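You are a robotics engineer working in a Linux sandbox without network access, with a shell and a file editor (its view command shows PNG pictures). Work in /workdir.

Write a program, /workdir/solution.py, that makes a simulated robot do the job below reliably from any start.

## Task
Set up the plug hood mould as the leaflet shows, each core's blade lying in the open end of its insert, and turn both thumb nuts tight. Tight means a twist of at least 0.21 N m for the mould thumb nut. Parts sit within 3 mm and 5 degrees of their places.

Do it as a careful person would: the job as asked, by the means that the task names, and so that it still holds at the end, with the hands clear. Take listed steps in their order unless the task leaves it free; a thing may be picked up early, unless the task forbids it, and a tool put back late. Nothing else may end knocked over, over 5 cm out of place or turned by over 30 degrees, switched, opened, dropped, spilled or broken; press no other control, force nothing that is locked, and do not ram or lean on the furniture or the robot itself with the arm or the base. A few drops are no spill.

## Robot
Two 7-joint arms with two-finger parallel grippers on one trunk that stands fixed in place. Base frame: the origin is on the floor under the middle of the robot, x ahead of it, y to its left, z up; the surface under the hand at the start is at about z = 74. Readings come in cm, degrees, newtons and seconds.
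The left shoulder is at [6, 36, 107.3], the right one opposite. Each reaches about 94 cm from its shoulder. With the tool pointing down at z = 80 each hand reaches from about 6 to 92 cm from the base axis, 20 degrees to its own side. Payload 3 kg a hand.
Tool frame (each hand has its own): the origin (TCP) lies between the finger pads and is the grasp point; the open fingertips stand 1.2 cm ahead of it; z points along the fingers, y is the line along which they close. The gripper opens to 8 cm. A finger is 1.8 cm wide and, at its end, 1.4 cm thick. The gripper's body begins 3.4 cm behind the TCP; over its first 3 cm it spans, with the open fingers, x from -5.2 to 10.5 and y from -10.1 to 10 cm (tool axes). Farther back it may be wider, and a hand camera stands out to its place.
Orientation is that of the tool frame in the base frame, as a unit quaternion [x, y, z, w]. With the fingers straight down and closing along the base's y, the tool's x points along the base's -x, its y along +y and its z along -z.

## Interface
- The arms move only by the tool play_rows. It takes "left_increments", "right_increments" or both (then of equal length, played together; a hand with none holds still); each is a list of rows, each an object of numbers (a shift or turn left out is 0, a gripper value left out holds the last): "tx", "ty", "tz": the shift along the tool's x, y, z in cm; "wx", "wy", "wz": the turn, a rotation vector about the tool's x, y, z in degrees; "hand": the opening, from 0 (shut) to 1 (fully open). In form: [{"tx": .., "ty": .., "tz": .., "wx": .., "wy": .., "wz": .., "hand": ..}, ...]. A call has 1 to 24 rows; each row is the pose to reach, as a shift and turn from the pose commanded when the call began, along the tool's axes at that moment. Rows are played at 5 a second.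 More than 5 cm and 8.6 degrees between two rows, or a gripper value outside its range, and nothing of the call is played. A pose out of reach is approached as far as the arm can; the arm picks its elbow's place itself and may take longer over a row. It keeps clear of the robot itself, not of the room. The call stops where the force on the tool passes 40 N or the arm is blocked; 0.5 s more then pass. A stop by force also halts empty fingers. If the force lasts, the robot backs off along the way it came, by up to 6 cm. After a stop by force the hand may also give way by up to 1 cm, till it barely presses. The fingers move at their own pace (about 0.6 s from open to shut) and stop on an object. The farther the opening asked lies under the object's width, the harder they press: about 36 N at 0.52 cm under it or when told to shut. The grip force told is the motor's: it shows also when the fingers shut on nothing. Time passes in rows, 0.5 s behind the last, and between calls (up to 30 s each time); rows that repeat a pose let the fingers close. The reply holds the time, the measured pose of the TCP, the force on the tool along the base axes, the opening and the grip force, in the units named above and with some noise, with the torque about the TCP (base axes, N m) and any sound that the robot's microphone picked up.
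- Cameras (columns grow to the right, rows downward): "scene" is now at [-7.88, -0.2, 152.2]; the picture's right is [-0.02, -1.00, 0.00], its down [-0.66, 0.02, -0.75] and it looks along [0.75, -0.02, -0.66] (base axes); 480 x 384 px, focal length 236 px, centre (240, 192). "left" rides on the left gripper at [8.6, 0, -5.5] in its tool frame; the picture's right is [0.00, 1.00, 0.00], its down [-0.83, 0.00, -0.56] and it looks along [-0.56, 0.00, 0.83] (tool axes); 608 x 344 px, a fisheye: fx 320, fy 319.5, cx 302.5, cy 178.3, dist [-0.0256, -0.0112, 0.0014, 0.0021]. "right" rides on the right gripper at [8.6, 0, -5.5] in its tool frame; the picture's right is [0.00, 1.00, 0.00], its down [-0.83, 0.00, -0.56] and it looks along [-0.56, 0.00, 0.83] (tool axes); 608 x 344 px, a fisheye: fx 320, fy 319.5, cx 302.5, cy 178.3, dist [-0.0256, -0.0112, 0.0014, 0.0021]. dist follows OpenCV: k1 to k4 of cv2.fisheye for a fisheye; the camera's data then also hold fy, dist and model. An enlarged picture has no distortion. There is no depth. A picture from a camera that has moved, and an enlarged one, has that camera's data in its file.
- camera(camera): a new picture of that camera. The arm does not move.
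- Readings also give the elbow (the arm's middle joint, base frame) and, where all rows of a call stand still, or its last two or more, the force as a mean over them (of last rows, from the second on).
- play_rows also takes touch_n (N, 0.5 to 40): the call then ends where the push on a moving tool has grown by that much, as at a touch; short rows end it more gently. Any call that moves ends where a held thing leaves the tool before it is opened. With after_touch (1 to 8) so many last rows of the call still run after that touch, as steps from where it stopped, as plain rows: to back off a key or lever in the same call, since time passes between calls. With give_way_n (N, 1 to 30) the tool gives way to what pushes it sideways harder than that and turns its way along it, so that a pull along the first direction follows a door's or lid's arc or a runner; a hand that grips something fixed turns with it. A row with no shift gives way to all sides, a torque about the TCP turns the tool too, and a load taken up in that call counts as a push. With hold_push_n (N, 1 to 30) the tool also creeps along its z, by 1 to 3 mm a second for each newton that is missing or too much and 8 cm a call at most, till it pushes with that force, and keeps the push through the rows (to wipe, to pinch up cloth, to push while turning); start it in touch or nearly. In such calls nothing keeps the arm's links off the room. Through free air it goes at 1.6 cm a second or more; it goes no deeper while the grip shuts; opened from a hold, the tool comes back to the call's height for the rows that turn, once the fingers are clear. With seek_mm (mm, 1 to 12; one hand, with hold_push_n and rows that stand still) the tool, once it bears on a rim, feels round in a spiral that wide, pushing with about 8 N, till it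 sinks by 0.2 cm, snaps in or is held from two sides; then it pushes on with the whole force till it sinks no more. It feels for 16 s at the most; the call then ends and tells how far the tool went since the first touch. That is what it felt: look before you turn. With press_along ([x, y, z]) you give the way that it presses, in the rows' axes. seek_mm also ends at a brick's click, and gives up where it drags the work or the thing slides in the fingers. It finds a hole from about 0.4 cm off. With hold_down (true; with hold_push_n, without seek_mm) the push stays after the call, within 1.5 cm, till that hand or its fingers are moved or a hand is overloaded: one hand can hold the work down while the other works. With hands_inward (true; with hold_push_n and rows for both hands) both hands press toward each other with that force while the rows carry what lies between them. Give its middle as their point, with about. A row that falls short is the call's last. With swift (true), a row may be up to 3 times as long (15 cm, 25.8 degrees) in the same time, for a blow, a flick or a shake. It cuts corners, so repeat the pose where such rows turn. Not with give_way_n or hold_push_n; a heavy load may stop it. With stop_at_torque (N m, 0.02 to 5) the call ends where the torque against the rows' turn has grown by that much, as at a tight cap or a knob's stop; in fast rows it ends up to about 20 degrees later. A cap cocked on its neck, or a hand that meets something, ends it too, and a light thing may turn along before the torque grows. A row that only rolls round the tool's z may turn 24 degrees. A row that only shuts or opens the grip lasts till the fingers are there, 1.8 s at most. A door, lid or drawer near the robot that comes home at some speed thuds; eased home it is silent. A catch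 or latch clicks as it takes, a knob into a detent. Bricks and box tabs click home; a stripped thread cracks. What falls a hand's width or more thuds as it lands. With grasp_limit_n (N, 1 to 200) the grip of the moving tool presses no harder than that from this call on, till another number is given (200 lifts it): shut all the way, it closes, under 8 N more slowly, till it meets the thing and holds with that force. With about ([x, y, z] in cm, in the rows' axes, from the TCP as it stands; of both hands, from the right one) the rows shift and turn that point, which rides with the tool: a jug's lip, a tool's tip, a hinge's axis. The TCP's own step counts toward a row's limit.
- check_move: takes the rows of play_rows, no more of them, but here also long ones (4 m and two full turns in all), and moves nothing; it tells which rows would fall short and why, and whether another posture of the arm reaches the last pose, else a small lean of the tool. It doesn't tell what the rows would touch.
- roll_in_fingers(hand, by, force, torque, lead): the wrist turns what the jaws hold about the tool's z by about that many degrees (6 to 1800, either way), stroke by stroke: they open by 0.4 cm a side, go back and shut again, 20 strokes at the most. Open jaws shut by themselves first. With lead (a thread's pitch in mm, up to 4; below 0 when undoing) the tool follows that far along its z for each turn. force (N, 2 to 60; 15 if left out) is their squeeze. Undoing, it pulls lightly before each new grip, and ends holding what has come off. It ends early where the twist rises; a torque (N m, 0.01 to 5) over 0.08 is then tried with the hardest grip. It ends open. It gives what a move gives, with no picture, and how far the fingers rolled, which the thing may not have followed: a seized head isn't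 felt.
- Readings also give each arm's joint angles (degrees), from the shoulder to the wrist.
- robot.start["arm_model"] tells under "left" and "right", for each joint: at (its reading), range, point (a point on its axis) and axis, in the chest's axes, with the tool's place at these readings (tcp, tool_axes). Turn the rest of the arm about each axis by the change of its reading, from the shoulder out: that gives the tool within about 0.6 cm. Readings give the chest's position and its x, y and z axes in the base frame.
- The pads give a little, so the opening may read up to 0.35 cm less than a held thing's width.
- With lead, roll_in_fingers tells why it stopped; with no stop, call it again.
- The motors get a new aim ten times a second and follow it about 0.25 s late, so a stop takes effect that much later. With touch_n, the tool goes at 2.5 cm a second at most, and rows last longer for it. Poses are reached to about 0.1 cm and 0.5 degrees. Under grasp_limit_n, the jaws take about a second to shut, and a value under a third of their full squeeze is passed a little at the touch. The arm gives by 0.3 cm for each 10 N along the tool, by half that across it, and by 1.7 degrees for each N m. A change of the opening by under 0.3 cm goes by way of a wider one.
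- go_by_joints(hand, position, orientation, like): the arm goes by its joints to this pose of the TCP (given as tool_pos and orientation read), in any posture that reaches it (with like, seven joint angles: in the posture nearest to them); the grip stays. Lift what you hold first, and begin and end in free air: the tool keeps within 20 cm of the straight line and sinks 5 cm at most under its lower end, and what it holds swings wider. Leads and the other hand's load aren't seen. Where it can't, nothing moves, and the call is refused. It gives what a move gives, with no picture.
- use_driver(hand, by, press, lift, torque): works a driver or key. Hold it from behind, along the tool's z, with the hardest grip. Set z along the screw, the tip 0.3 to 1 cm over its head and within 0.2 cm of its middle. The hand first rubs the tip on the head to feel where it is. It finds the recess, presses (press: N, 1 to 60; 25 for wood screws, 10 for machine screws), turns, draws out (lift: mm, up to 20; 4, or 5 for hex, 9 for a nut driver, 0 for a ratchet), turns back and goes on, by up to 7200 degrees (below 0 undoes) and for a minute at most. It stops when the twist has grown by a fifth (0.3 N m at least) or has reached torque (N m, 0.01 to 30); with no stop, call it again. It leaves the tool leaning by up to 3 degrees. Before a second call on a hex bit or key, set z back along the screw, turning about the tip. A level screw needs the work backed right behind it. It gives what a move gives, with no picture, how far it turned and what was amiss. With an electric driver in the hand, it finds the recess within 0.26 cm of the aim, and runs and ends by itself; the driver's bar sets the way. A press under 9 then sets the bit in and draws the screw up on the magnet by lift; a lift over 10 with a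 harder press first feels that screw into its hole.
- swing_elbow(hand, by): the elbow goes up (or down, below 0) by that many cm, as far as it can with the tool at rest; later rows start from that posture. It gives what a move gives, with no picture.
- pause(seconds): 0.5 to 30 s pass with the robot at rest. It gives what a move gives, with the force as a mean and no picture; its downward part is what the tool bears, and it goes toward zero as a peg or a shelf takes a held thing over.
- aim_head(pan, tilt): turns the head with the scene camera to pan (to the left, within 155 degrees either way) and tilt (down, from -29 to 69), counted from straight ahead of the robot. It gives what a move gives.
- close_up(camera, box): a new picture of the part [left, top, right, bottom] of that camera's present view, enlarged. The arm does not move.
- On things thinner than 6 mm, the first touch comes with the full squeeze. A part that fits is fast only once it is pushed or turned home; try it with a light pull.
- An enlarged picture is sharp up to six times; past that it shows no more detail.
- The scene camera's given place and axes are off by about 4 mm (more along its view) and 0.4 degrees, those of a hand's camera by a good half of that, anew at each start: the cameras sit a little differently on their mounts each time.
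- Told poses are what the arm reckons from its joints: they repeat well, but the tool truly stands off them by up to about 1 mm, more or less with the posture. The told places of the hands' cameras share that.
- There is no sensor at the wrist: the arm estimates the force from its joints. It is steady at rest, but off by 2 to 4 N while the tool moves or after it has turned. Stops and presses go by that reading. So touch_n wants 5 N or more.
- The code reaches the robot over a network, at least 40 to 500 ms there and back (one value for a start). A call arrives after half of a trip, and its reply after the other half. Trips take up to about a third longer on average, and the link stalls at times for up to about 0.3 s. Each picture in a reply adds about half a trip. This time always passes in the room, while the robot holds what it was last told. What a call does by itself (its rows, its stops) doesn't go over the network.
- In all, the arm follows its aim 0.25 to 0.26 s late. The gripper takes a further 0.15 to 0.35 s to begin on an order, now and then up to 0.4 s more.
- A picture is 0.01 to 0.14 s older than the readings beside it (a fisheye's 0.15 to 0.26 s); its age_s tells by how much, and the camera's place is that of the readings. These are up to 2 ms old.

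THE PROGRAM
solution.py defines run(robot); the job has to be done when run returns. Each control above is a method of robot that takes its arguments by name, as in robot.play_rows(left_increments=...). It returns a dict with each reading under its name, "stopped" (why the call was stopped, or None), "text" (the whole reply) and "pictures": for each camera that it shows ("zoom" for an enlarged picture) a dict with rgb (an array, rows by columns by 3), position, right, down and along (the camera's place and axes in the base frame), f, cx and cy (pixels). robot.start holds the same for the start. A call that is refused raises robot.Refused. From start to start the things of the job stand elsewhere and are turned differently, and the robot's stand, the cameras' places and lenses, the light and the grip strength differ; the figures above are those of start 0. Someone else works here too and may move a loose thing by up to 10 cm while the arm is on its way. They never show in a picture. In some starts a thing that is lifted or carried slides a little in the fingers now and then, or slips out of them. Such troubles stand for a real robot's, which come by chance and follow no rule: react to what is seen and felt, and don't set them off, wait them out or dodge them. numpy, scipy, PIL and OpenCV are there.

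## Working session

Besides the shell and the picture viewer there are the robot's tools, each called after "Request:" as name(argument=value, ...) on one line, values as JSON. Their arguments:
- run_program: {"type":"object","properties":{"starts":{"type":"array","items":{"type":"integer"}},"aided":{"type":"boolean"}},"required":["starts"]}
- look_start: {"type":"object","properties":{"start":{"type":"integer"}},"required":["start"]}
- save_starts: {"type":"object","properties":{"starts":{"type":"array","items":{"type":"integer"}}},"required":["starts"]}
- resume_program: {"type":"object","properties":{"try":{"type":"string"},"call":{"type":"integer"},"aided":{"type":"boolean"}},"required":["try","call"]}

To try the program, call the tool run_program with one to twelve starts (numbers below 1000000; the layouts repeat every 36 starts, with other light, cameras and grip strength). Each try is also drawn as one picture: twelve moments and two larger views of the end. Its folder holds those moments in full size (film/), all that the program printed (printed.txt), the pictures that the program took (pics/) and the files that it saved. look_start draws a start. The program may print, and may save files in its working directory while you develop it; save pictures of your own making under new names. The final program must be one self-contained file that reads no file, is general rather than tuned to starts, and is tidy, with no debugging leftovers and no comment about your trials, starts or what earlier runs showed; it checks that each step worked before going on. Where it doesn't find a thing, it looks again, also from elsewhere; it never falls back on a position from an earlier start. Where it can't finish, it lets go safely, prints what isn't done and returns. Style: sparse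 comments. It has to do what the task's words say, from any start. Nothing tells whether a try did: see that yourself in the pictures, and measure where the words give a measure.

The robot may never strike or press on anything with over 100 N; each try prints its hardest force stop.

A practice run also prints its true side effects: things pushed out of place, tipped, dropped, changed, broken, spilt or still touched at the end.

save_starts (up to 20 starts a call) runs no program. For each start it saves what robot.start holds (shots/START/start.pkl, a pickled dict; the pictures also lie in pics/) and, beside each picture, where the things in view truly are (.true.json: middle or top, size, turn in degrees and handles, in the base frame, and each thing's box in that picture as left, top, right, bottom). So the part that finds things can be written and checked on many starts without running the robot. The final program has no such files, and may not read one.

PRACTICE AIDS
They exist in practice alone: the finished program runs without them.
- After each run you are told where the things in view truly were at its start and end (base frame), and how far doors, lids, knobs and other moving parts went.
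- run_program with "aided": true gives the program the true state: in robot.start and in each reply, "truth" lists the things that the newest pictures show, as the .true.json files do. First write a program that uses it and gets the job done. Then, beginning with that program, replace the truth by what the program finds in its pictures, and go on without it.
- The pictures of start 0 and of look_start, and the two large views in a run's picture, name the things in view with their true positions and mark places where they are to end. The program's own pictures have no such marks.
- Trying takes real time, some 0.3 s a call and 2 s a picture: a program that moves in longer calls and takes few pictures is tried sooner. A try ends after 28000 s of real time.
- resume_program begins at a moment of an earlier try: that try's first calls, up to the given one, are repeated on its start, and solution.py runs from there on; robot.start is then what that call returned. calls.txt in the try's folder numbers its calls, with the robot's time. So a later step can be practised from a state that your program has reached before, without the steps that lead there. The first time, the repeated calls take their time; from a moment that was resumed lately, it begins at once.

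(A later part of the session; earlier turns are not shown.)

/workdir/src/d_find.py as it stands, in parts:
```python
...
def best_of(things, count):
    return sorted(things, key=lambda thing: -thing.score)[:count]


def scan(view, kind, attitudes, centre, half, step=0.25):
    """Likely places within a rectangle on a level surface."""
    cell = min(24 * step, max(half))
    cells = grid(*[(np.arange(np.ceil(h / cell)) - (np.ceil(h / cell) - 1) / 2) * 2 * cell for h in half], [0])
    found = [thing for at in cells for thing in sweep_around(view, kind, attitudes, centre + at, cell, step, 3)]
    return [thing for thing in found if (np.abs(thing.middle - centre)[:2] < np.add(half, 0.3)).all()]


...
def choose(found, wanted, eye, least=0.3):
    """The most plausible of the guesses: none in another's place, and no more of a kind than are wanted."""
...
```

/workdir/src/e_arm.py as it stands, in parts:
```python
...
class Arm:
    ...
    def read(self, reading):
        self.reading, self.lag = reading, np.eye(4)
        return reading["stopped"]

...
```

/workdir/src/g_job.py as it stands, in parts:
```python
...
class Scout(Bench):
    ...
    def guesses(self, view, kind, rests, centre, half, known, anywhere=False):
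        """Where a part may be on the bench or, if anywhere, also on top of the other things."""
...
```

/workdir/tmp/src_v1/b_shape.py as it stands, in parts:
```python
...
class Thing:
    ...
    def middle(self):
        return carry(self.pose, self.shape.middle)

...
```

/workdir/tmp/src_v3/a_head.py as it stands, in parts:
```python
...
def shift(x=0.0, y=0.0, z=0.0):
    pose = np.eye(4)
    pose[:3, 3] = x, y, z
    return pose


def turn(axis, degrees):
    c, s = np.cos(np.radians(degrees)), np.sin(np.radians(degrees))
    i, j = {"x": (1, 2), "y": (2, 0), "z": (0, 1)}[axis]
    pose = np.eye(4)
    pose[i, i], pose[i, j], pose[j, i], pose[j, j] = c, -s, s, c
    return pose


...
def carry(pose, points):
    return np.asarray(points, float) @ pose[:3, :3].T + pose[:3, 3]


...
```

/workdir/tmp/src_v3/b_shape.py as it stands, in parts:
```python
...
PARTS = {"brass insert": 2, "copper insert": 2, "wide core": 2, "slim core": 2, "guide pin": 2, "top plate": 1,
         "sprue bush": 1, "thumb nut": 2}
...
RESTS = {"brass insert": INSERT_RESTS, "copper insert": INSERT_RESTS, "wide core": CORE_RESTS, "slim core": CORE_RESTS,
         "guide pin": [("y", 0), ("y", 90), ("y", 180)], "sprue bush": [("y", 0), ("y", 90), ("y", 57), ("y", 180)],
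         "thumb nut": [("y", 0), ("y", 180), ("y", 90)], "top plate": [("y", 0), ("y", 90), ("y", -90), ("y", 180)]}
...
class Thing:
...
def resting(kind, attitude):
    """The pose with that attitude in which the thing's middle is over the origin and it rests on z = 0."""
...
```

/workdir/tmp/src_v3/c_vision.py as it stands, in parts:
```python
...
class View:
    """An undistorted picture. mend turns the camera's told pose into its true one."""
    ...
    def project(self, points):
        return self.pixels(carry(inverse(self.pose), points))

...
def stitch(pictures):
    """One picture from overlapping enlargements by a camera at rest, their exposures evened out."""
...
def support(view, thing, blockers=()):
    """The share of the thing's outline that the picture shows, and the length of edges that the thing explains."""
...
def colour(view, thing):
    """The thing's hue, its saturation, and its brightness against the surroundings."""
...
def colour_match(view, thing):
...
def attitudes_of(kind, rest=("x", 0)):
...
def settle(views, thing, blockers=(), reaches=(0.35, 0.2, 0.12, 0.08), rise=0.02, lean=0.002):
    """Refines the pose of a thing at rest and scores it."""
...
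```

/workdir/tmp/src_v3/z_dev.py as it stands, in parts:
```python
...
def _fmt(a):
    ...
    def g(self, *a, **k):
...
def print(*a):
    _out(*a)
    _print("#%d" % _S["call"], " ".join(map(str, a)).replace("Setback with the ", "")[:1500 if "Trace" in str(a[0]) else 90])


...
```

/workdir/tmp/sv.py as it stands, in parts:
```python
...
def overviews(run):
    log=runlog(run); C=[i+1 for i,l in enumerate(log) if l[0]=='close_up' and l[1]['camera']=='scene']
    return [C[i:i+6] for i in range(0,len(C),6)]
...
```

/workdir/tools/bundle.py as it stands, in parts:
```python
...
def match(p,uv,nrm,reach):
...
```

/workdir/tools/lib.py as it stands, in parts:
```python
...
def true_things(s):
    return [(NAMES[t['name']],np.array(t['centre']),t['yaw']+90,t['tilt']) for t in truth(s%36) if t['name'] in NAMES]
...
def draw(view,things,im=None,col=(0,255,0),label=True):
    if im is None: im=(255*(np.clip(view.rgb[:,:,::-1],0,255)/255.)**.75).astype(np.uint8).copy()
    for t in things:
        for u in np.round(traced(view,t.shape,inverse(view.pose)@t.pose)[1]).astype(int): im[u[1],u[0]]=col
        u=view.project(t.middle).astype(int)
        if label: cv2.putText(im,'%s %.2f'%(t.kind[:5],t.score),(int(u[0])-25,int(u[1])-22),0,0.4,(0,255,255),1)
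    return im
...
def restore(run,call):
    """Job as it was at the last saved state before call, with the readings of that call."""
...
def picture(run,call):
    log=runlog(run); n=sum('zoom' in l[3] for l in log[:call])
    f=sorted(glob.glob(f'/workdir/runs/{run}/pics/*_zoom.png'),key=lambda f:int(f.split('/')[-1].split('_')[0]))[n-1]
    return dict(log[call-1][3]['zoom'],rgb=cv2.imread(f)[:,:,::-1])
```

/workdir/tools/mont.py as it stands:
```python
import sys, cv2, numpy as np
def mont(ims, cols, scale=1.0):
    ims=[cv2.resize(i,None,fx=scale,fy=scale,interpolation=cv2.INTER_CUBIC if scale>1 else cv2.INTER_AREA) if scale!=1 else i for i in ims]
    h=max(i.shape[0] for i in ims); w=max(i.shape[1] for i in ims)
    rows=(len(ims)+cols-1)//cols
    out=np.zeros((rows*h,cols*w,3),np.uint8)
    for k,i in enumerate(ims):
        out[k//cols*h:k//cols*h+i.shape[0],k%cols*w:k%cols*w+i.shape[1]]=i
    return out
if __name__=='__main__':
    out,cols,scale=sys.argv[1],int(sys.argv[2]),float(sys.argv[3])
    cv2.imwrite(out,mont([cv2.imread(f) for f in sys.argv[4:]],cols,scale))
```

View /workdir/tmp/m.png

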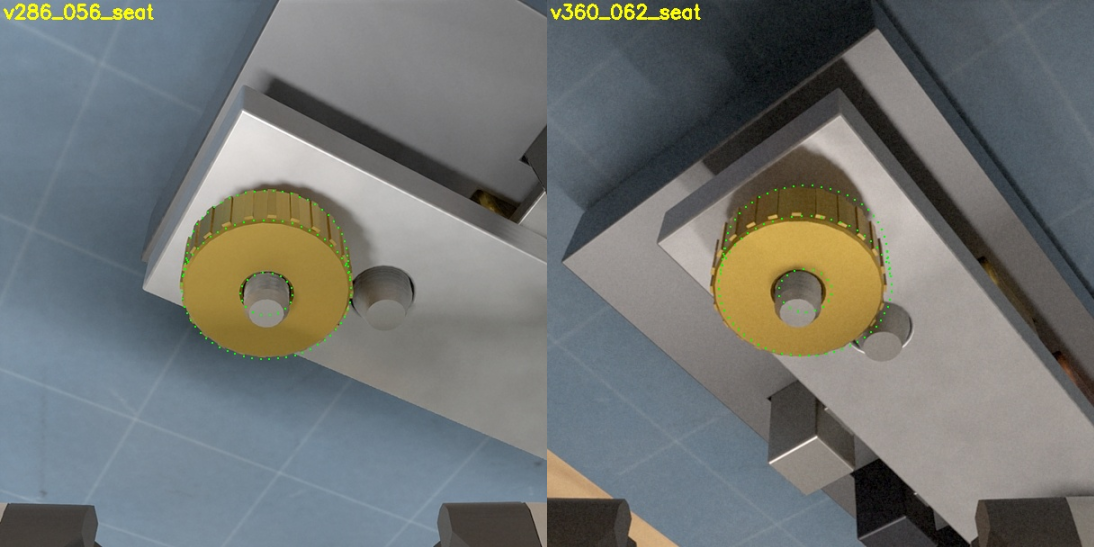

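```bash
cd /workdir && cat > tmp/aims.py <<'E'
import re,glob,collections,numpy as np
D=collections.defaultdict(list)
for f in sorted(glob.glob('/workdir/runs/0[12][901]_*/trace.txt')):
    if f.split('/')[-2][:3] not in('019','020','021'): continue
    kind=''
    for l in open(f):
        m=re.match(r'#(\d+) ===== ([a-z ]+)@',l)
        if m: kind=m[2]
        m=re.match(r'#(\d+) aim \[(.*?)\] \[(.*?)\]',l)
        if m: D[kind].append(np.r_[np.array(m[2].split(),float),np.array(m[3].split(),float)])
np.set_printoptions(precision=2,suppress=True)
for k,v in D.items():
    v=np.array(v); print(k,len(v),'score',np.percentile(v[:,6],[0,5,50,100]),'ev',np.percentile(v[:,7],[0,5,50]),'shift',np.percentile(np.hypot(v[:,0],v[:,1]),[50,95,100]),'yaw',np.abs(v[:,5]).max().round(2))
E
python3 tmp/aims.py; python3 - <<'E'
import pickle,glob,numpy as np
# how far did the mould move during nut tightening (truth of guide pins/bolster at end vs. start)
for f in sorted(glob.glob('/workdir/runs/02[01]_*/log.pkl'))+sorted(glob.glob('/workdir/runs/019_*/log.pkl')):
    s,log=pickle.load(open(f,'rb'))
    B=[(i,t['centre'],t['yaw']) for i,l in enumerate(log) for t in l[2].get('truth',[]) if t['name']=='mould bolster']
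    print(f.split('/')[-2][4:],np.round(np.subtract(B[-1][1],B[0][1]),1)[:2],B[-1][2]-B[0][2],end=' | ')
E
```

```text
brass insert 77 score [0.68 0.71 0.79 0.88] ev [35.51 38.54 43.87] shift [0.04 0.12 0.13] yaw 1.01
copper insert 77 score [0.76 0.78 0.82 0.88] ev [30.81 32.05 38.22] shift [0.04 0.11 0.12] yaw 0.96
wide core 75 score [0.73 0.76 0.85 0.91] ev [23.93 29.07 48.05] shift [0.05 0.13 0.18] yaw 0.83
slim core 74 score [0.71 0.74 0.83 0.94] ev [17.73 21.4  42.88] shift [0.04 0.08 0.13] yaw 0.99
guide pin 79 score [0.63 0.7  0.82 0.9 ] ev [14.38 15.64 19.21] shift [0.06 0.16 0.18] yaw 1.22
top plate 40 score [0.67 0.75 0.81 0.87] ev [3.3  3.37 4.37] shift [0.02 0.04 0.07] yaw 0.78
sprue bush 35 score [0.81 0.82 0.88 0.92] ev [17.34 19.62 33.46] shift [0.06 0.15 0.21] yaw 0.98
thumb nut 73 score [0.5  0.57 0.69 0.84] ev [ 7.11  8.34 19.68] shift [0.05 0.17 0.22] yaw 0.84
start110 [0. 0.] 0.0 | start112 [-0.1  0. ] 0.0 | start113 [0. 0.] 0.0 | start116 [-0.1  0. ] 0.0 | start118 [0. 0.] 0.0 | start119 [0. 0.] 0.0 | start120 [0. 0.] 0.0 | start122 [-0.1  0. ] 0.0 | start123 [0. 0.] 0.0 | start125 [0. 0.] 0.0 | start126 [0. 0.] 0.0 | start127 [0. 0.] 0.0 | start114 [0. 0.] 0.0 | start124 [0. 0.] 0.0 | start128 [ 2.1 -0.8] -13.0 | start129 [0. 0.] 0.0 | start130 [-0.1  0. ] 0.0 | start132 [-0.2  0. ] 0.0 | start134 [0. 0.] 0.0 | start136 [-0.1  0. ] 0.0 | start137 [0. 0.] 0.0 | start138 [-0.1  0.1] 0.0 | start140 [0. 0.] 0.0 | start142 [0. 0.] 0.0 | start36 [-0.1  0. ] 0.0 | start37 [0. 0.] 0.0 | start39 [-0.1  0. ] 0.0 | start43 [0. 0.] 0.0 | start45 [0. 0.] 0.0 | start49 [0. 0.] 0.0 | start59 [0. 0.] 0.0 | start61 [0. 0.] 0.0 | start63 [0. 0.] 0.0 | start67 [0. 0.] 0.0 | start69 [0. 0.] 0.0 | start71 [0. 0.] 0.0 | 
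```

```bash
cd /workdir && cat > tmp/looks.py <<'E'
import re,glob,collections,numpy as np
D=collections.defaultdict(list)
for f in sorted(glob.glob('/workdir/runs/0*/trace.txt')):
    run=f.split('/')[-2]
    if run[:3] not in('019','020','021'): continue
    L=open(f).read().split('\n')
    for i,l in enumerate(L):
        m=re.match(r'#(\d+) look \[([a-z ]+)\[(.*?)\] h\S+ t(\d+) s(\S+) e(\S+) \{(WRONG)?',l)
        if m:
            how='insp' if 'inspect' in L[i+1][:20] else 'srch'
            D[m[2],how,bool(m[7]),int(m[4])>20].append((float(m[5]),float(m[6]),run[9:]+'#'+m[1]))
for k in sorted(D):
    v=D[k]; a=np.array([x[:2] for x in v])
    print(k,len(v),'s',np.percentile(a[:,0],[0,10,50,100]).round(2),'e',np.percentile(a[:,1],[0,10,50,100]).round(1), [x for x in sorted(v,reverse=k[2])[:4]] if k[0]=='guide pin' else '')
E
python3 tmp/looks.py
```

```text
('brass insert', 'insp', False, False) 88 s [0.66 0.7  0.73 0.79] e [12.3 13.2 15.1 17.4] 
('brass insert', 'insp', False, True) 3 s [0.74 0.75 0.79 0.9 ] e [ 9.2  9.2  9.4 11.9] 
('brass insert', 'insp', True, True) 11 s [0.09 0.11 0.66 0.8 ] e [ 0.   0.5  7.  15. ] 
('brass insert', 'srch', True, True) 2 s [0.22 0.25 0.38 0.54] e [2.1 2.3 3.  3.8] 
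('copper insert', 'insp', False, False) 75 s [0.64 0.68 0.74 0.83] e [12.2 13.  14.5 16.9] 
('guide pin', 'insp', False, False) 85 s [0.41 0.53 0.65 0.81] e [1.7 2.5 4.  5.7] [(0.41, 1.7, '134#177'), (0.43, 1.9, '118#160'), (0.43, 1.9, '134#216'), (0.45, 2.1, '124#195')]
('guide pin', 'insp', False, True) 5 s [0.63 0.63 0.65 0.79] e [3.9 4.  4.5 5.4] [(0.63, 4.5, '138#235'), (0.64, 3.9, '137#187'), (0.65, 4.2, '138#232'), (0.74, 4.7, '138#253')]
('guide pin', 'insp', True, True) 20 s [0.26 0.32 0.42 0.75] e [0.6 1.1 2.2 4.5] [(0.75, 2.4, '129#193'), (0.64, 4.5, '132#206'), (0.56, 3.6, '120#198'), (0.51, 3.3, '49#205')]
('guide pin', 'srch', False, False) 3 s [0.42 0.43 0.48 0.53] e [1.6 1.7 2.  3.2] [(0.42, 1.6, '129#186'), (0.48, 2.0, '129#311'), (0.53, 3.2, '129#318')]
('guide pin', 'srch', False, True) 1 s [0.6 0.6 0.6 0.6] e [2.5 2.5 2.5 2.5] [(0.6, 2.5, '61#277')]
('guide pin', 'srch', True, False) 2 s [0.57 0.59 0.65 0.73] e [1.1 1.1 1.2 1.2] [(0.73, 1.2, '140#376'), (0.57, 1.1, '129#191')]
('guide pin', 'srch', True, True) 24 s [0.19 0.23 0.29 0.52] e [1.  1.9 2.6 4.4] [(0.52, 2.1, '61#219'), (0.48, 2.6, '123#240'), (0.46, 3.2, '61#262'), (0.44, 2.5, '123#231')]
('slim core', 'insp', False, False) 79 s [0.69 0.76 0.83 0.9 ] e [10.1 10.9 12.6 15.7] 
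('slim core', 'insp', False, True) 21 s [0.56 0.74 0.75 0.77] e [ 7.4 13.2 13.6 14. ] 
('sprue bush', 'insp', False, False) 36 s [0.66 0.72 0.77 0.85] e [ 8.7  9.8 10.9 12.1] 
('sprue bush', 'insp', True, True) 1 s [0.22 0.22 0.22 0.22] e [0.3 0.3 0.3 0.3] 
('thumb nut', 'insp', False, False) 127 s [0.57 0.66 0.69 0.76] e [6.2 7.3 8.  9.5] 
('thumb nut', 'insp', False, True) 5 s [0.59 0.6  0.66 0.68] e [ 6.6  6.8  8.1 10.1] 
('top plate', 'insp', False, False) 44 s [0.85 0.88 0.92 0.95] e [37.2 40.4 43.  55.8] 
('top plate', 'insp', True, False) 1 s [0.41 0.41 0.41 0.41] e [12.3 12.3 12.3 12.3] 
('wide core', 'insp', False, False) 81 s [0.62 0.7  0.75 0.86] e [ 6.7  9.6 11.8 15.4] 
('wide core', 'insp', False, True) 3 s [0.78 0.78 0.8  0.84] e [12.8 12.9 13.2 15.2] 
```

```bash
cd /workdir && python3 tools/mont.py tmp/m.png 4 0.62 runs/021_start134/v177_*look.jpg runs/020_start118/v160_*look.jpg runs/021_start134/v216_*look.jpg runs/021_start124/v195_*look.jpg runs/021_start129/v186_*look.jpg runs/021_start129/v193_*look.jpg runs/021_start132/v206_*look.jpg runs/020_start120/v198_*look.jpg; python3 tools/hist.py 021_start129 "guide pin" 150 195 | cut -c1-200
```

```text
  T150 [81.6, 25.3, 76.1] y-136 t0
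  T150 [70.2, -2.0, 76.1] y79 t0
#159 plan gui[81.7 25.3 76.1 ] h0 t0 s0.6 e4.4 gui@-8.2 -> Move(left c0.8 w1.2 hc0.2 open3.4/2.4 pick y-0 l0 end y-90 l0 SEAT sl0 at[0. 0. 3.3]) (1.0s)
#159 plan gui[70.2 -1.9 76.1 ] h0 t0 s0.4 e2.3 gui@-8.2 -> Move(right c0.8 w1.2 hc0.2 open3.4/2.4 pick y-180 l0 end y-75 l0 SEAT sl0 at[0. 0. 3.3]) (3.0s)
#161 inspect right gui[70.2 -1.9 76.1 ] h0 t0 s0.4 e2.3 -> gui[70.3 -2.0 76.0] h0 t0 s0.5 e2.9 (0.1s)
#161 plan gui[70.3 -2.0 76.0] h0 t0 s0.5 e2.9 gui@-8.2 -> Move(right c0.8 w1.2 hc0.2 open3.4/2.4 pick y180 l0 end y-75 l0 SEAT sl0 at[0. 0. 3.3]) (3.1s)
SB gui: the gui is not in the fingers
#177 found gui[81.7 25.3 76.1 ] h0 t0 s0.6 e4.4; gui[ 83.0 -41.4 77.5] h-97 t90 s0.4 e3.3X]
#177 plan gui[ 83.0 -41.4 77.5] h-97 t90 s0.4 e3.3X gui@-8.2 -> None (1.3s)
SB gui: no gui is within reach
#183 found gui[83.1 25.6 74.6 ] h15 t90 s0.4 e3.1X; gui[94.6 20.2 76.1 ] h0 t0 s0.5 e1.1X]
#191 search gui [63.0 -0.9 74. ] -> True (1.4s)
#191 plan gui[59.1 -7.0 78.5 ] h-0 t0 s0.5 e1.1X gui@-8.2 -> Move(left c0.6 w1.2 hc0.2 open3.4/2.4 pick y30 l0 end y-90 l0 SEAT sl0 at[0. 0. 3.3]) (1.6s)
#193 inspect left gui[59.1 -7.0 78.5 ] h-0 t0 s0.5 e1.1X -> gui[58.9 -8.3 74.6] h90 t91 s0.7 e2.4X (0.2s)
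#193 plan gui[58.9 -8.3 74.6] h90 t91 s0.7 e2.4X gui@-8.2 -> None (1.6s)
SB gui: no gui is within reach
```

View /workdir/tmp/m.png

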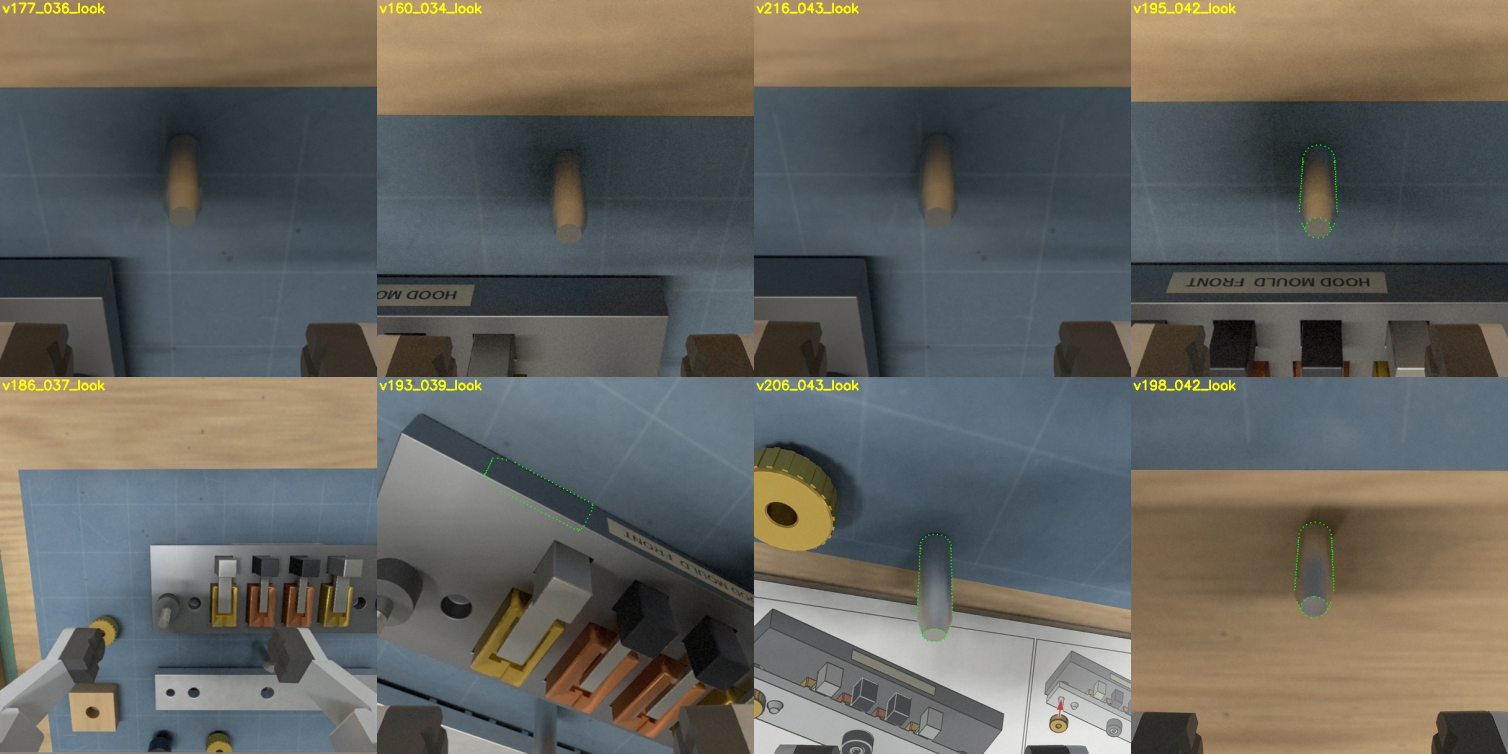

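```bash
cd /workdir && awk '/^#161 inspect/{p=1} p{print; n++} n>16{exit}' runs/021_start129/trace.txt | sed 's/ q \[.*\]//' | cut -c1-220; python3 - <<'E'
import pickle
s,log=pickle.load(open('/workdir/runs/021_start129/log.pkl','rb'))
for i in range(159,180):
    print(i+1,[(t['centre'],t['tilt']) for t in log[i][2].get('truth',[]) if t['name']=='guide pin'])
E
```

```text
#161 inspect right guide pin[70.21 -1.99 76.1 ] h0 t0 s0.47 e2.3 {0.01 0.01 -0.00 h0 T0} -> guide pin[70.31 -2.02 76.08] h0 t0 s0.55 e2.9 {0.11 -0.02 -0.02 h0 T0} (0.1s) 
#161 plan guide pin[70.31 -2.02 76.08] h0 t0 s0.55 e2.9 {0.11 -0.02 -0.02 h0 T0} guide pin@-8.2 -> Move(right c0.87 w1.2 hc0.2 open3.4/2.4 pick y180 l0 end y-75 l0 SEAT sl0 at[0.  0.  3.3]) (3.1s) 
   .162 play r n4  t378 [70.31, -1.89, 83.59] F [-0.7, -0.3, 1.5] w 3.36 0.1 
   .163 play r n6 {'touch_n': 8} t380 [70.31, -1.93, 80.58] F [2.1, 0.4, -0.1] w 3.36 0.1 
   .164 play r n6 {'touch_n': 8} t382 [70.32, -1.93, 77.63] F [-2.7, -0.3, 0.7] w 3.36 0.1 
   .165 play r n2  t384 [70.32, -1.9, 77.66] F [-1.2, 0.3, 1.2] w 3.36 0.0 
   .166 play r n1  t385 [70.32, -1.9, 77.64] F [-0.2, 1.3, 1.5] w 1.1 25.8 
   .167 play r n4  t387 [70.32, -1.95, 80.57] F [-1.7, 0.9, -0.6] w 0.0 19.9 
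Setback with the guide pin: the guide pin is not in the fingers
   .168 play r n3  t388 [70.32, -1.94, 80.56] F [-1.6, 1.6, -0.6] w 0.0 19.7 stopped in row 1 (right hand): the held thing left the tool; the commanded pose is now the measured one
   .169 play r n8 {'touch_n': 20} t391 [70.34, -2.0, 84.02] F [0.8, -1.1, 0.2] w 0.0 19.3 
   .170 play r n20  t396 [45.16, -35.5, 100.07] F [0.7, 1.6, 2.3] w 0.0 19.6 
   .171 play r n10  t399 [35.93, -47.84, 106.03] F [-1.6, 2.5, 5.4] w 0.0 19.6 
#177 found [top plate[75.   -0.98 74.8 ] h-0 t0 s0.88 e65.1 {0.00 0.02 -0.00 h-0 T0}; sprue bush[ 82.65 -13.16  75.22] h0 t0 s0.73 e10.5 {0.05 -0.06 0.02 h0 T0}; thumb nut[ 67.91 -19.02  74.78] h0 t0 s0.73 e8.5 {0.01 0.0
#177 survey [leaflet[96.09 -1.04 86.97] h-0 t0 s0.76 e37.1; leaflet[ 96.04 -59.77  86.9 ] h-0 t0 s0.74 e28.3; rack[ 69.91 -36.61  86.  ] h-0 t0 s0.63 e94.4; pin block[78.08 18.71 74.89] h0 t0 s0.85 e30.1; bush block[ 77.
#177 recover guide pin@-8.2 -> None (10.7s) 
#177 ===== guide pin@-8.2 
160 [([81.6, 25.3, 76.1], 0), ([70.2, -2.0, 76.1], 0)]
161 [([81.6, 25.3, 76.1], 0), ([70.2, -2.0, 76.1], 0)]
162 [([81.6, 25.3, 76.1], 0), ([70.2, -2.0, 76.1], 0)]
163 [([81.6, 25.3, 76.1], 0), ([70.2, -2.0, 76.1], 0)]
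164 [([81.6, 25.3, 76.1], 0), ([70.2, -2.0, 76.1], 0)]
165 [([81.6, 25.3, 76.1], 0), ([70.2, -2.0, 76.1], 0)]
166 [([81.6, 25.3, 76.1], 0), ([70.2, -2.0, 76.1], 1)]
167 [([81.6, 25.3, 76.1], 0), ([70.2, -1.8, 76.1], 0)]
168 [([81.6, 25.3, 76.1], 0), ([70.2, -1.8, 76.1], 0)]
169 [([81.6, 25.3, 76.1], 0), ([70.2, -1.8, 76.1], 0)]
170 [([81.6, 25.3, 76.1], 0), ([70.2, -1.8, 76.1], 0)]
171 [([81.6, 25.3, 76.1], 0), ([70.2, -1.8, 76.1], 0)]
172 [([81.6, 25.3, 76.1], 0), ([70.2, -1.8, 76.1], 0)]
173 [([81.6, 25.3, 76.1], 0), ([70.2, -1.8, 76.1], 0)]
174 [([81.6, 25.3, 76.1], 0), ([70.2, -1.8, 76.1], 0)]
175 [([81.6, 25.3, 76.1], 0), ([70.2, -1.8, 76.1], 0)]
176 [([81.6, 25.3, 76.1], 0), ([70.2, -1.8, 76.1], 0)]
177 [([81.6, 25.3, 76.1], 0), ([70.2, -1.8, 76.1], 0)]
178 [([81.6, 25.3, 76.1], 0), ([70.2, -1.8, 76.1], 0)]
179 [([81.6, 25.3, 76.1], 0), ([70.2, -1.8, 76.1], 0)]
180 [([81.6, 25.3, 76.1], 0), ([70.2, -1.8, 76.1], 0)]
```

```bash
cd /workdir && cat tmp/sv.py; python3 tools/hist.py 021_start132 "brass" 1 80 | cut -c1-200; ls runs/021_start132/*survey*
```

```text
exec(open('tools/lib.py').read())
def overviews(run):
    log=runlog(run); C=[i+1 for i,l in enumerate(log) if l[0]=='close_up' and l[1]['camera']=='scene']
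    return [C[i:i+6] for i in range(0,len(C),6)]
if __name__=='__main__':
  for run in sorted(glob.glob('runs/018_*')):
    run=run[5:]; s=int(run.split('start')[1]); j=restore(run,30); j.loose=[]
    view=View(stitch([picture(run,c) for c in overviews(run)[0]]),j.head_mend); t0=time.time()
    j.map_fixtures(view); print(s,[(f.kind[:4],round(heading(f.pose)),round(f.score,2)) for f in j.fixtures[2:]],'%.1f'%(time.time()-t0))
    T=[c for k,c,_,_ in true_things(s)]
    G=choose(j.guesses(view,'guide pin',RESTS['guide pin'][:2],carry(j.bolster.pose,(-2,0,0)),(36,42),j.standing),{'guide pin':9},view.eye)
    for g in G:
        d=min((np.linalg.norm(g.middle-c) if k!='top plate' else np.linalg.norm((g.middle-c)*(1,.2,1))*.6,k) for k,c,_,_ in true_things(s))
        if d[0]<2.5 and d[1]!='guide pin': continue
        e=[support(view,Thing(g.kind,g.pose@shift(z=z)),j.standing)[0] for z in (-3,3)]
        if d[0]<1.2 or g.score>.42: print('   ','TRUE ' if d[0]<1.2 else 'false',g.middle[:2].round(),'t%.0f s%.2f'%(g.tilt,g.score),np.round(e,2),np.round(colour(view,g),2))
  T1 [50.3, 12.6, 75.0] y-77 t0
  T1 [66.9, 19.6, 75.0] y-86 t0
#30 found bra[50.3 12.6 74.9] h13 t0 s0.6 e10.9; bra[ 91.3 -41.1 74.9] h-22 t0 s0.8 e5.6X
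#30 plan bra[50.3 12.6 74.9] h13 t0 s0.6 e10.9 bra@-5.4 -> Move(left c2.3 w4.0 hc0.6 open4.8/5.2 pick y-77 l0 end y-90 l0 SEAT sl0 at[0. 0. 2.1]) (0.5s)
#30 plan bra[ 91.3 -41.1 74.9] h-22 t0 s0.8 e5.6X bra@-5.4 -> None (6.0s)
#32 inspect left bra[50.3 12.6 74.9] h13 t0 s0.6 e10.9 -> bra[50.2 12.5 74.9] h14 t0 s0.7 e15.2 (0.9s)
#32 plan bra[50.2 12.5 74.9] h14 t0 s0.7 e15.2 bra@-5.4 -> Move(left c2.1 w4.0 hc0.6 open4.8/5.2 pick y-76 l0 end y-90 l0 SEAT sl0 at[0. 0. 2.1]) (0.5s)
  T38 [50.3, 12.6, 77.9] y-76 t0
  T39 [64.2, -6.4, 78.5] y-90 t0
  T41 [64.3, -6.3, 77.7] y-90 t0
  T42 [64.3, -6.4, 76.4] y-90 t0
#45 plan bra[ 91.3 -41.1 74.9] h-22 t0 s0.8 e5.6X bra@5.4 -> None (5.4s)
SB bra: no bra is within reach
#54 found bra[ 89.5 -40.4 74.9] h-22 t0 s0.8 e5.3X
#54 plan bra[ 89.5 -40.4 74.9] h-22 t0 s0.8 e5.3X bra@5.4 -> None (6.3s)
#60 found bra[ 92.5 -41.6 74.9] h-22 t0 s0.8 e5.4X
#68 search bra [62.9 -0.9 73.9] -> True (5.0s)
#68 plan bra[66.8 19.6 74.9] h-177 t180 s0.5 e3.8X bra@5.4 -> Move(left c7.4 w4.0 hc0.8 open6.2/5.2 pick y93 l45 end y-180 l38 SHIFT sl0 at[ 0. 1.1 -0.1]) (1.6s)
#71 inspect left bra[66.8 19.6 74.9] h-177 t180 s0.5 e3.8X -> bra[66.8 19.7 74.9] h4 t0 s0.7 e16.3 (0.5s)
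#71 plan bra[66.8 19.7 74.9] h4 t0 s0.7 e16.3 bra@5.4 -> Move(left c1.6 w4.0 hc0.6 open6.2/5.2 pick y-86 l0 end y-90 l0 SEAT sl0 at[0. 0. 2.1]) (0.1s)
#74 inspect left bra[66.8 19.7 74.9] h4 t0 s0.7 e16.3 -> bra[66.8 19.6 74.9] h4 t0 s0.7 e14.6 (0.5s)
#74 plan bra[66.8 19.6 74.9] h4 t0 s0.7 e14.6 bra@5.4 -> Move(left c1.2 w4.0 hc0.6 open6.2/5.2 pick y-86 l0 end y-90 l0 SEAT sl0 at[0. 0. 2.1]) (0.1s)
  T80 [66.9, 19.6, 77.9] y-86 t0
runs/021_start132/v030_001_survey.jpg
runs/021_start132/v054_006_survey.jpg
runs/021_start132/v060_007_survey.jpg
```

```bash
cd /workdir && cat > tmp/t1.py <<'E'
__name__='x'
exec(open('tmp/sv.py').read())
run='021_start132'; j=restore(run,30); L=j.loose; j.loose=[]
view=View(stitch([picture(run,c) for c in overviews(run)[0]]),j.head_mend)
T=Thing('brass insert',shift(66.9,19.6,74)@resting('brass insert',turn('z',4)))
s=settle([view],T,j.standing); print(_fmt(s),support(view,s,j.standing),colour(view,s),colour_match(view,s))
rough=best_of(scan(view,'brass insert',attitudes_of('brass insert'),carry(j.bolster.pose,(-2,0,0)),(36,42)),200)
print([(i,round(r.score,2)) for i,r in enumerate(rough) if np.linalg.norm(r.middle-T.middle)<1.5]); print([(r.middle[:2].round().tolist(),round(r.score,2),round(colour_match(view,r),2)) for r in rough[:14]])
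F=[t for t in L if t.kind=='brass insert'][1]; print(_fmt(F),colour(view,F),support(view,F,j.standing),support(view,F))
im=draw(view,[F],label=False); out=[]
for t in (T,F):
    u=view.project(t.middle).astype(int); out.append(cv2.resize(im[max(u[1]-70,0):max(u[1]-70,0)+140,u[0]-90:u[0]+90],None,fx=3,fy=3,interpolation=cv2.INTER_CUBIC))
cv2.imwrite('tmp/m.png',np.hstack(out))
E
OMP_NUM_THREADS=1 python3 tmp/t1.py
```

```text
brass insert[66.85 19.67 75.  ] h5 t0 s0.53 e8.3 [0.53 8.34] (np.float32(43.719902), np.float32(0.7429034), np.float32(0.97168106)) 1.0
[(1, np.float64(0.88))]
[([56.0, 15.0], np.float64(0.92), 0.4), ([67.0, 20.0], np.float64(0.88), 1.0), ([71.0, 25.0], np.float64(0.88), 0.4), ([50.0, 13.0], np.float64(0.86), 1.0), ([84.0, -38.0], np.float64(0.82), 0.58), ([91.0, -41.0], np.float64(0.81), 1.0), ([89.0, -40.0], np.float64(0.8), 1.0), ([93.0, -42.0], np.float64(0.8), 0.59), ([90.0, -14.0], np.float64(0.78), 0.4), ([83.0, -38.0], np.float64(0.78), 1.0), ([92.0, -15.0], np.float64(0.78), 0.4), ([95.0, -15.0], np.float64(0.77), 0.4), ([64.0, -3.0], np.float64(0.77), 0.4), ([64.0, 1.0], np.float64(0.77), 0.4)]
brass insert[ 91.3  -41.12  74.98] h-22 t0 s0.87 e0.0 (np.float32(54.64147), np.float32(0.14827393), np.float32(0.71479815)) [0.87 5.64] [0.52 5.06]
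```

View /workdir/tmp/m.png

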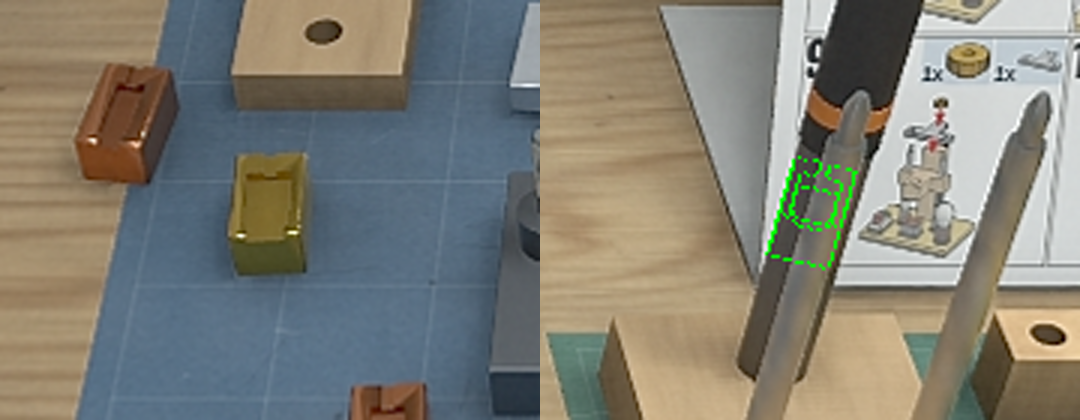

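```bash
cd /workdir && cp -r src tmp/src_v4 && cat > tmp/sv_all.py <<'E'
__name__='x'
exec(open('tmp/sv.py').read())
runs=[r[5:] for p in sys.argv[1].split(',') for r in sorted(glob.glob('runs/%s_*'%p))][int(sys.argv[2])::2]
for run in runs:
    s=int(run.split('start')[1]); j=restore(run,40); j.loose=[]; j.done=[]
    pic=stitch([picture(run,c) for c in overviews(run)[0]]); view=View(pic,j.head_mend)
    centre,found=carry(j.bolster.pose,(-2,0,0)),[]
    for kind in PARTS:
        found+=j.guesses(view,kind,RESTS[kind][:2 if kind in("guide pin","sprue bush") else 1],centre,(36,42),j.standing)
    T=true_things(s); ok=lambda g:any(k==g.kind and np.linalg.norm(g.middle-c)<1.0 for k,c,_,_ in T)
    G=choose(found,PARTS,view.eye); A=choose(found,{k:4 for k in PARTS},view.eye)
    rank=lambda t:t.evidence*t.score*(1 if t.tilt<10 else .7)
    out=[]
    for kind in PARTS:
        t=[rank(g) for g in A if g.kind==kind and ok(g)]; f=[rank(g) for g in A if g.kind==kind and not ok(g)]
        if len(t)<sum(k==kind for k,*_ in T) or f and max(f)>.6*min(t,default=0): out.append('%s T%s F%s'%(kind.split()[0],np.round(t,1),np.round(f,1)))
    br=[colour(view,g)[:2] for g in G if ok(g) and g.kind in('brass insert','thumb nut')]
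    print(s,sum(map(ok,G)),'minsat %.2f'%min(b[1] for b in br),' | '.join(out),flush=True)
E
export OMP_NUM_THREADS=1; (python3 tmp/sv_all.py 019,020,021 0 > tmp/o0.txt & python3 tmp/sv_all.py 019,020,021 1 > tmp/o1.txt; wait); cat tmp/o0.txt tmp/o1.txt | sort -n > tmp/before.txt; cat tmp/before.txt
```

```text
36 14 minsat 0.76 
37 14 minsat 0.75 wide T[6.4 4.5] F[3.2]
39 14 minsat 0.73 guide T[2.5 2.3] F[1.4 1. ]
43 14 minsat 0.75 
45 14 minsat 0.76 
49 14 minsat 0.76 top T[55.9 30. ] F[26.5]
59 14 minsat 0.80 wide T[7.  4.9] F[3.3] | guide T[2.8 0.9] F[0.6 0.2]
61 13 minsat 0.76 guide T[3.1] F[1.2 1.1 0.8]
63 14 minsat 0.78 
67 14 minsat 0.75 guide T[3.1 1.3] F[0.8 0.8]
69 14 minsat 0.72 
71 14 minsat 0.70 
110 14 minsat 0.77 
112 14 minsat 0.77 
113 14 minsat 0.73 
114 14 minsat 0.77 sprue T[] F[0.2]
116 14 minsat 0.77 
118 14 minsat 0.76 top T[56.3 28.8] F[28.7]
119 14 minsat 0.76 
120 14 minsat 0.75 guide T[3.1] F[0.5]
122 14 minsat 0.75 
123 14 minsat 0.73 guide T[3.2 1.1] F[1.1]
124 14 minsat 0.75 top T[53.  28.8] F[26.]
125 13 minsat 0.76 brass T[6.4 5.3] F[4.4] | wide T[8.5] F[5.2 3.4]
126 14 minsat 0.73 top T[51.2 28.2] F[26.1 25.4]
127 14 minsat 0.76 
128 14 minsat 0.74 
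129 14 minsat 0.73 
130 14 minsat 0.74 wide T[6.3] F[0.6]
132 13 minsat 0.70 brass T[7.  4.5] F[4.9 4.1] | guide T[3.9] F[1.4 1.2 1. ]
134 14 minsat 0.74 brass T[9.2 6.6 2.7] F[3.5] | wide T[6.8 5.5] F[3.4] | guide T[2.5] F[1.1 0.7 0.5]
136 14 minsat 0.75 brass T[5.4 4.6] F[3.2 1.9] | guide T[3. 2.] F[1.8 0.9] | sprue T[6.1] F[4.1]
137 13 minsat 0.74 guide T[2.9 1.3] F[1.4 0.8]
138 14 minsat 0.74 brass T[6.9 6. ] F[5.]
140 13 minsat 0.77 wide T[8.  6.2] F[4.5 3. ] | guide T[3.3 0.7] F[0.8 0.6]
142 14 minsat 0.75 
```

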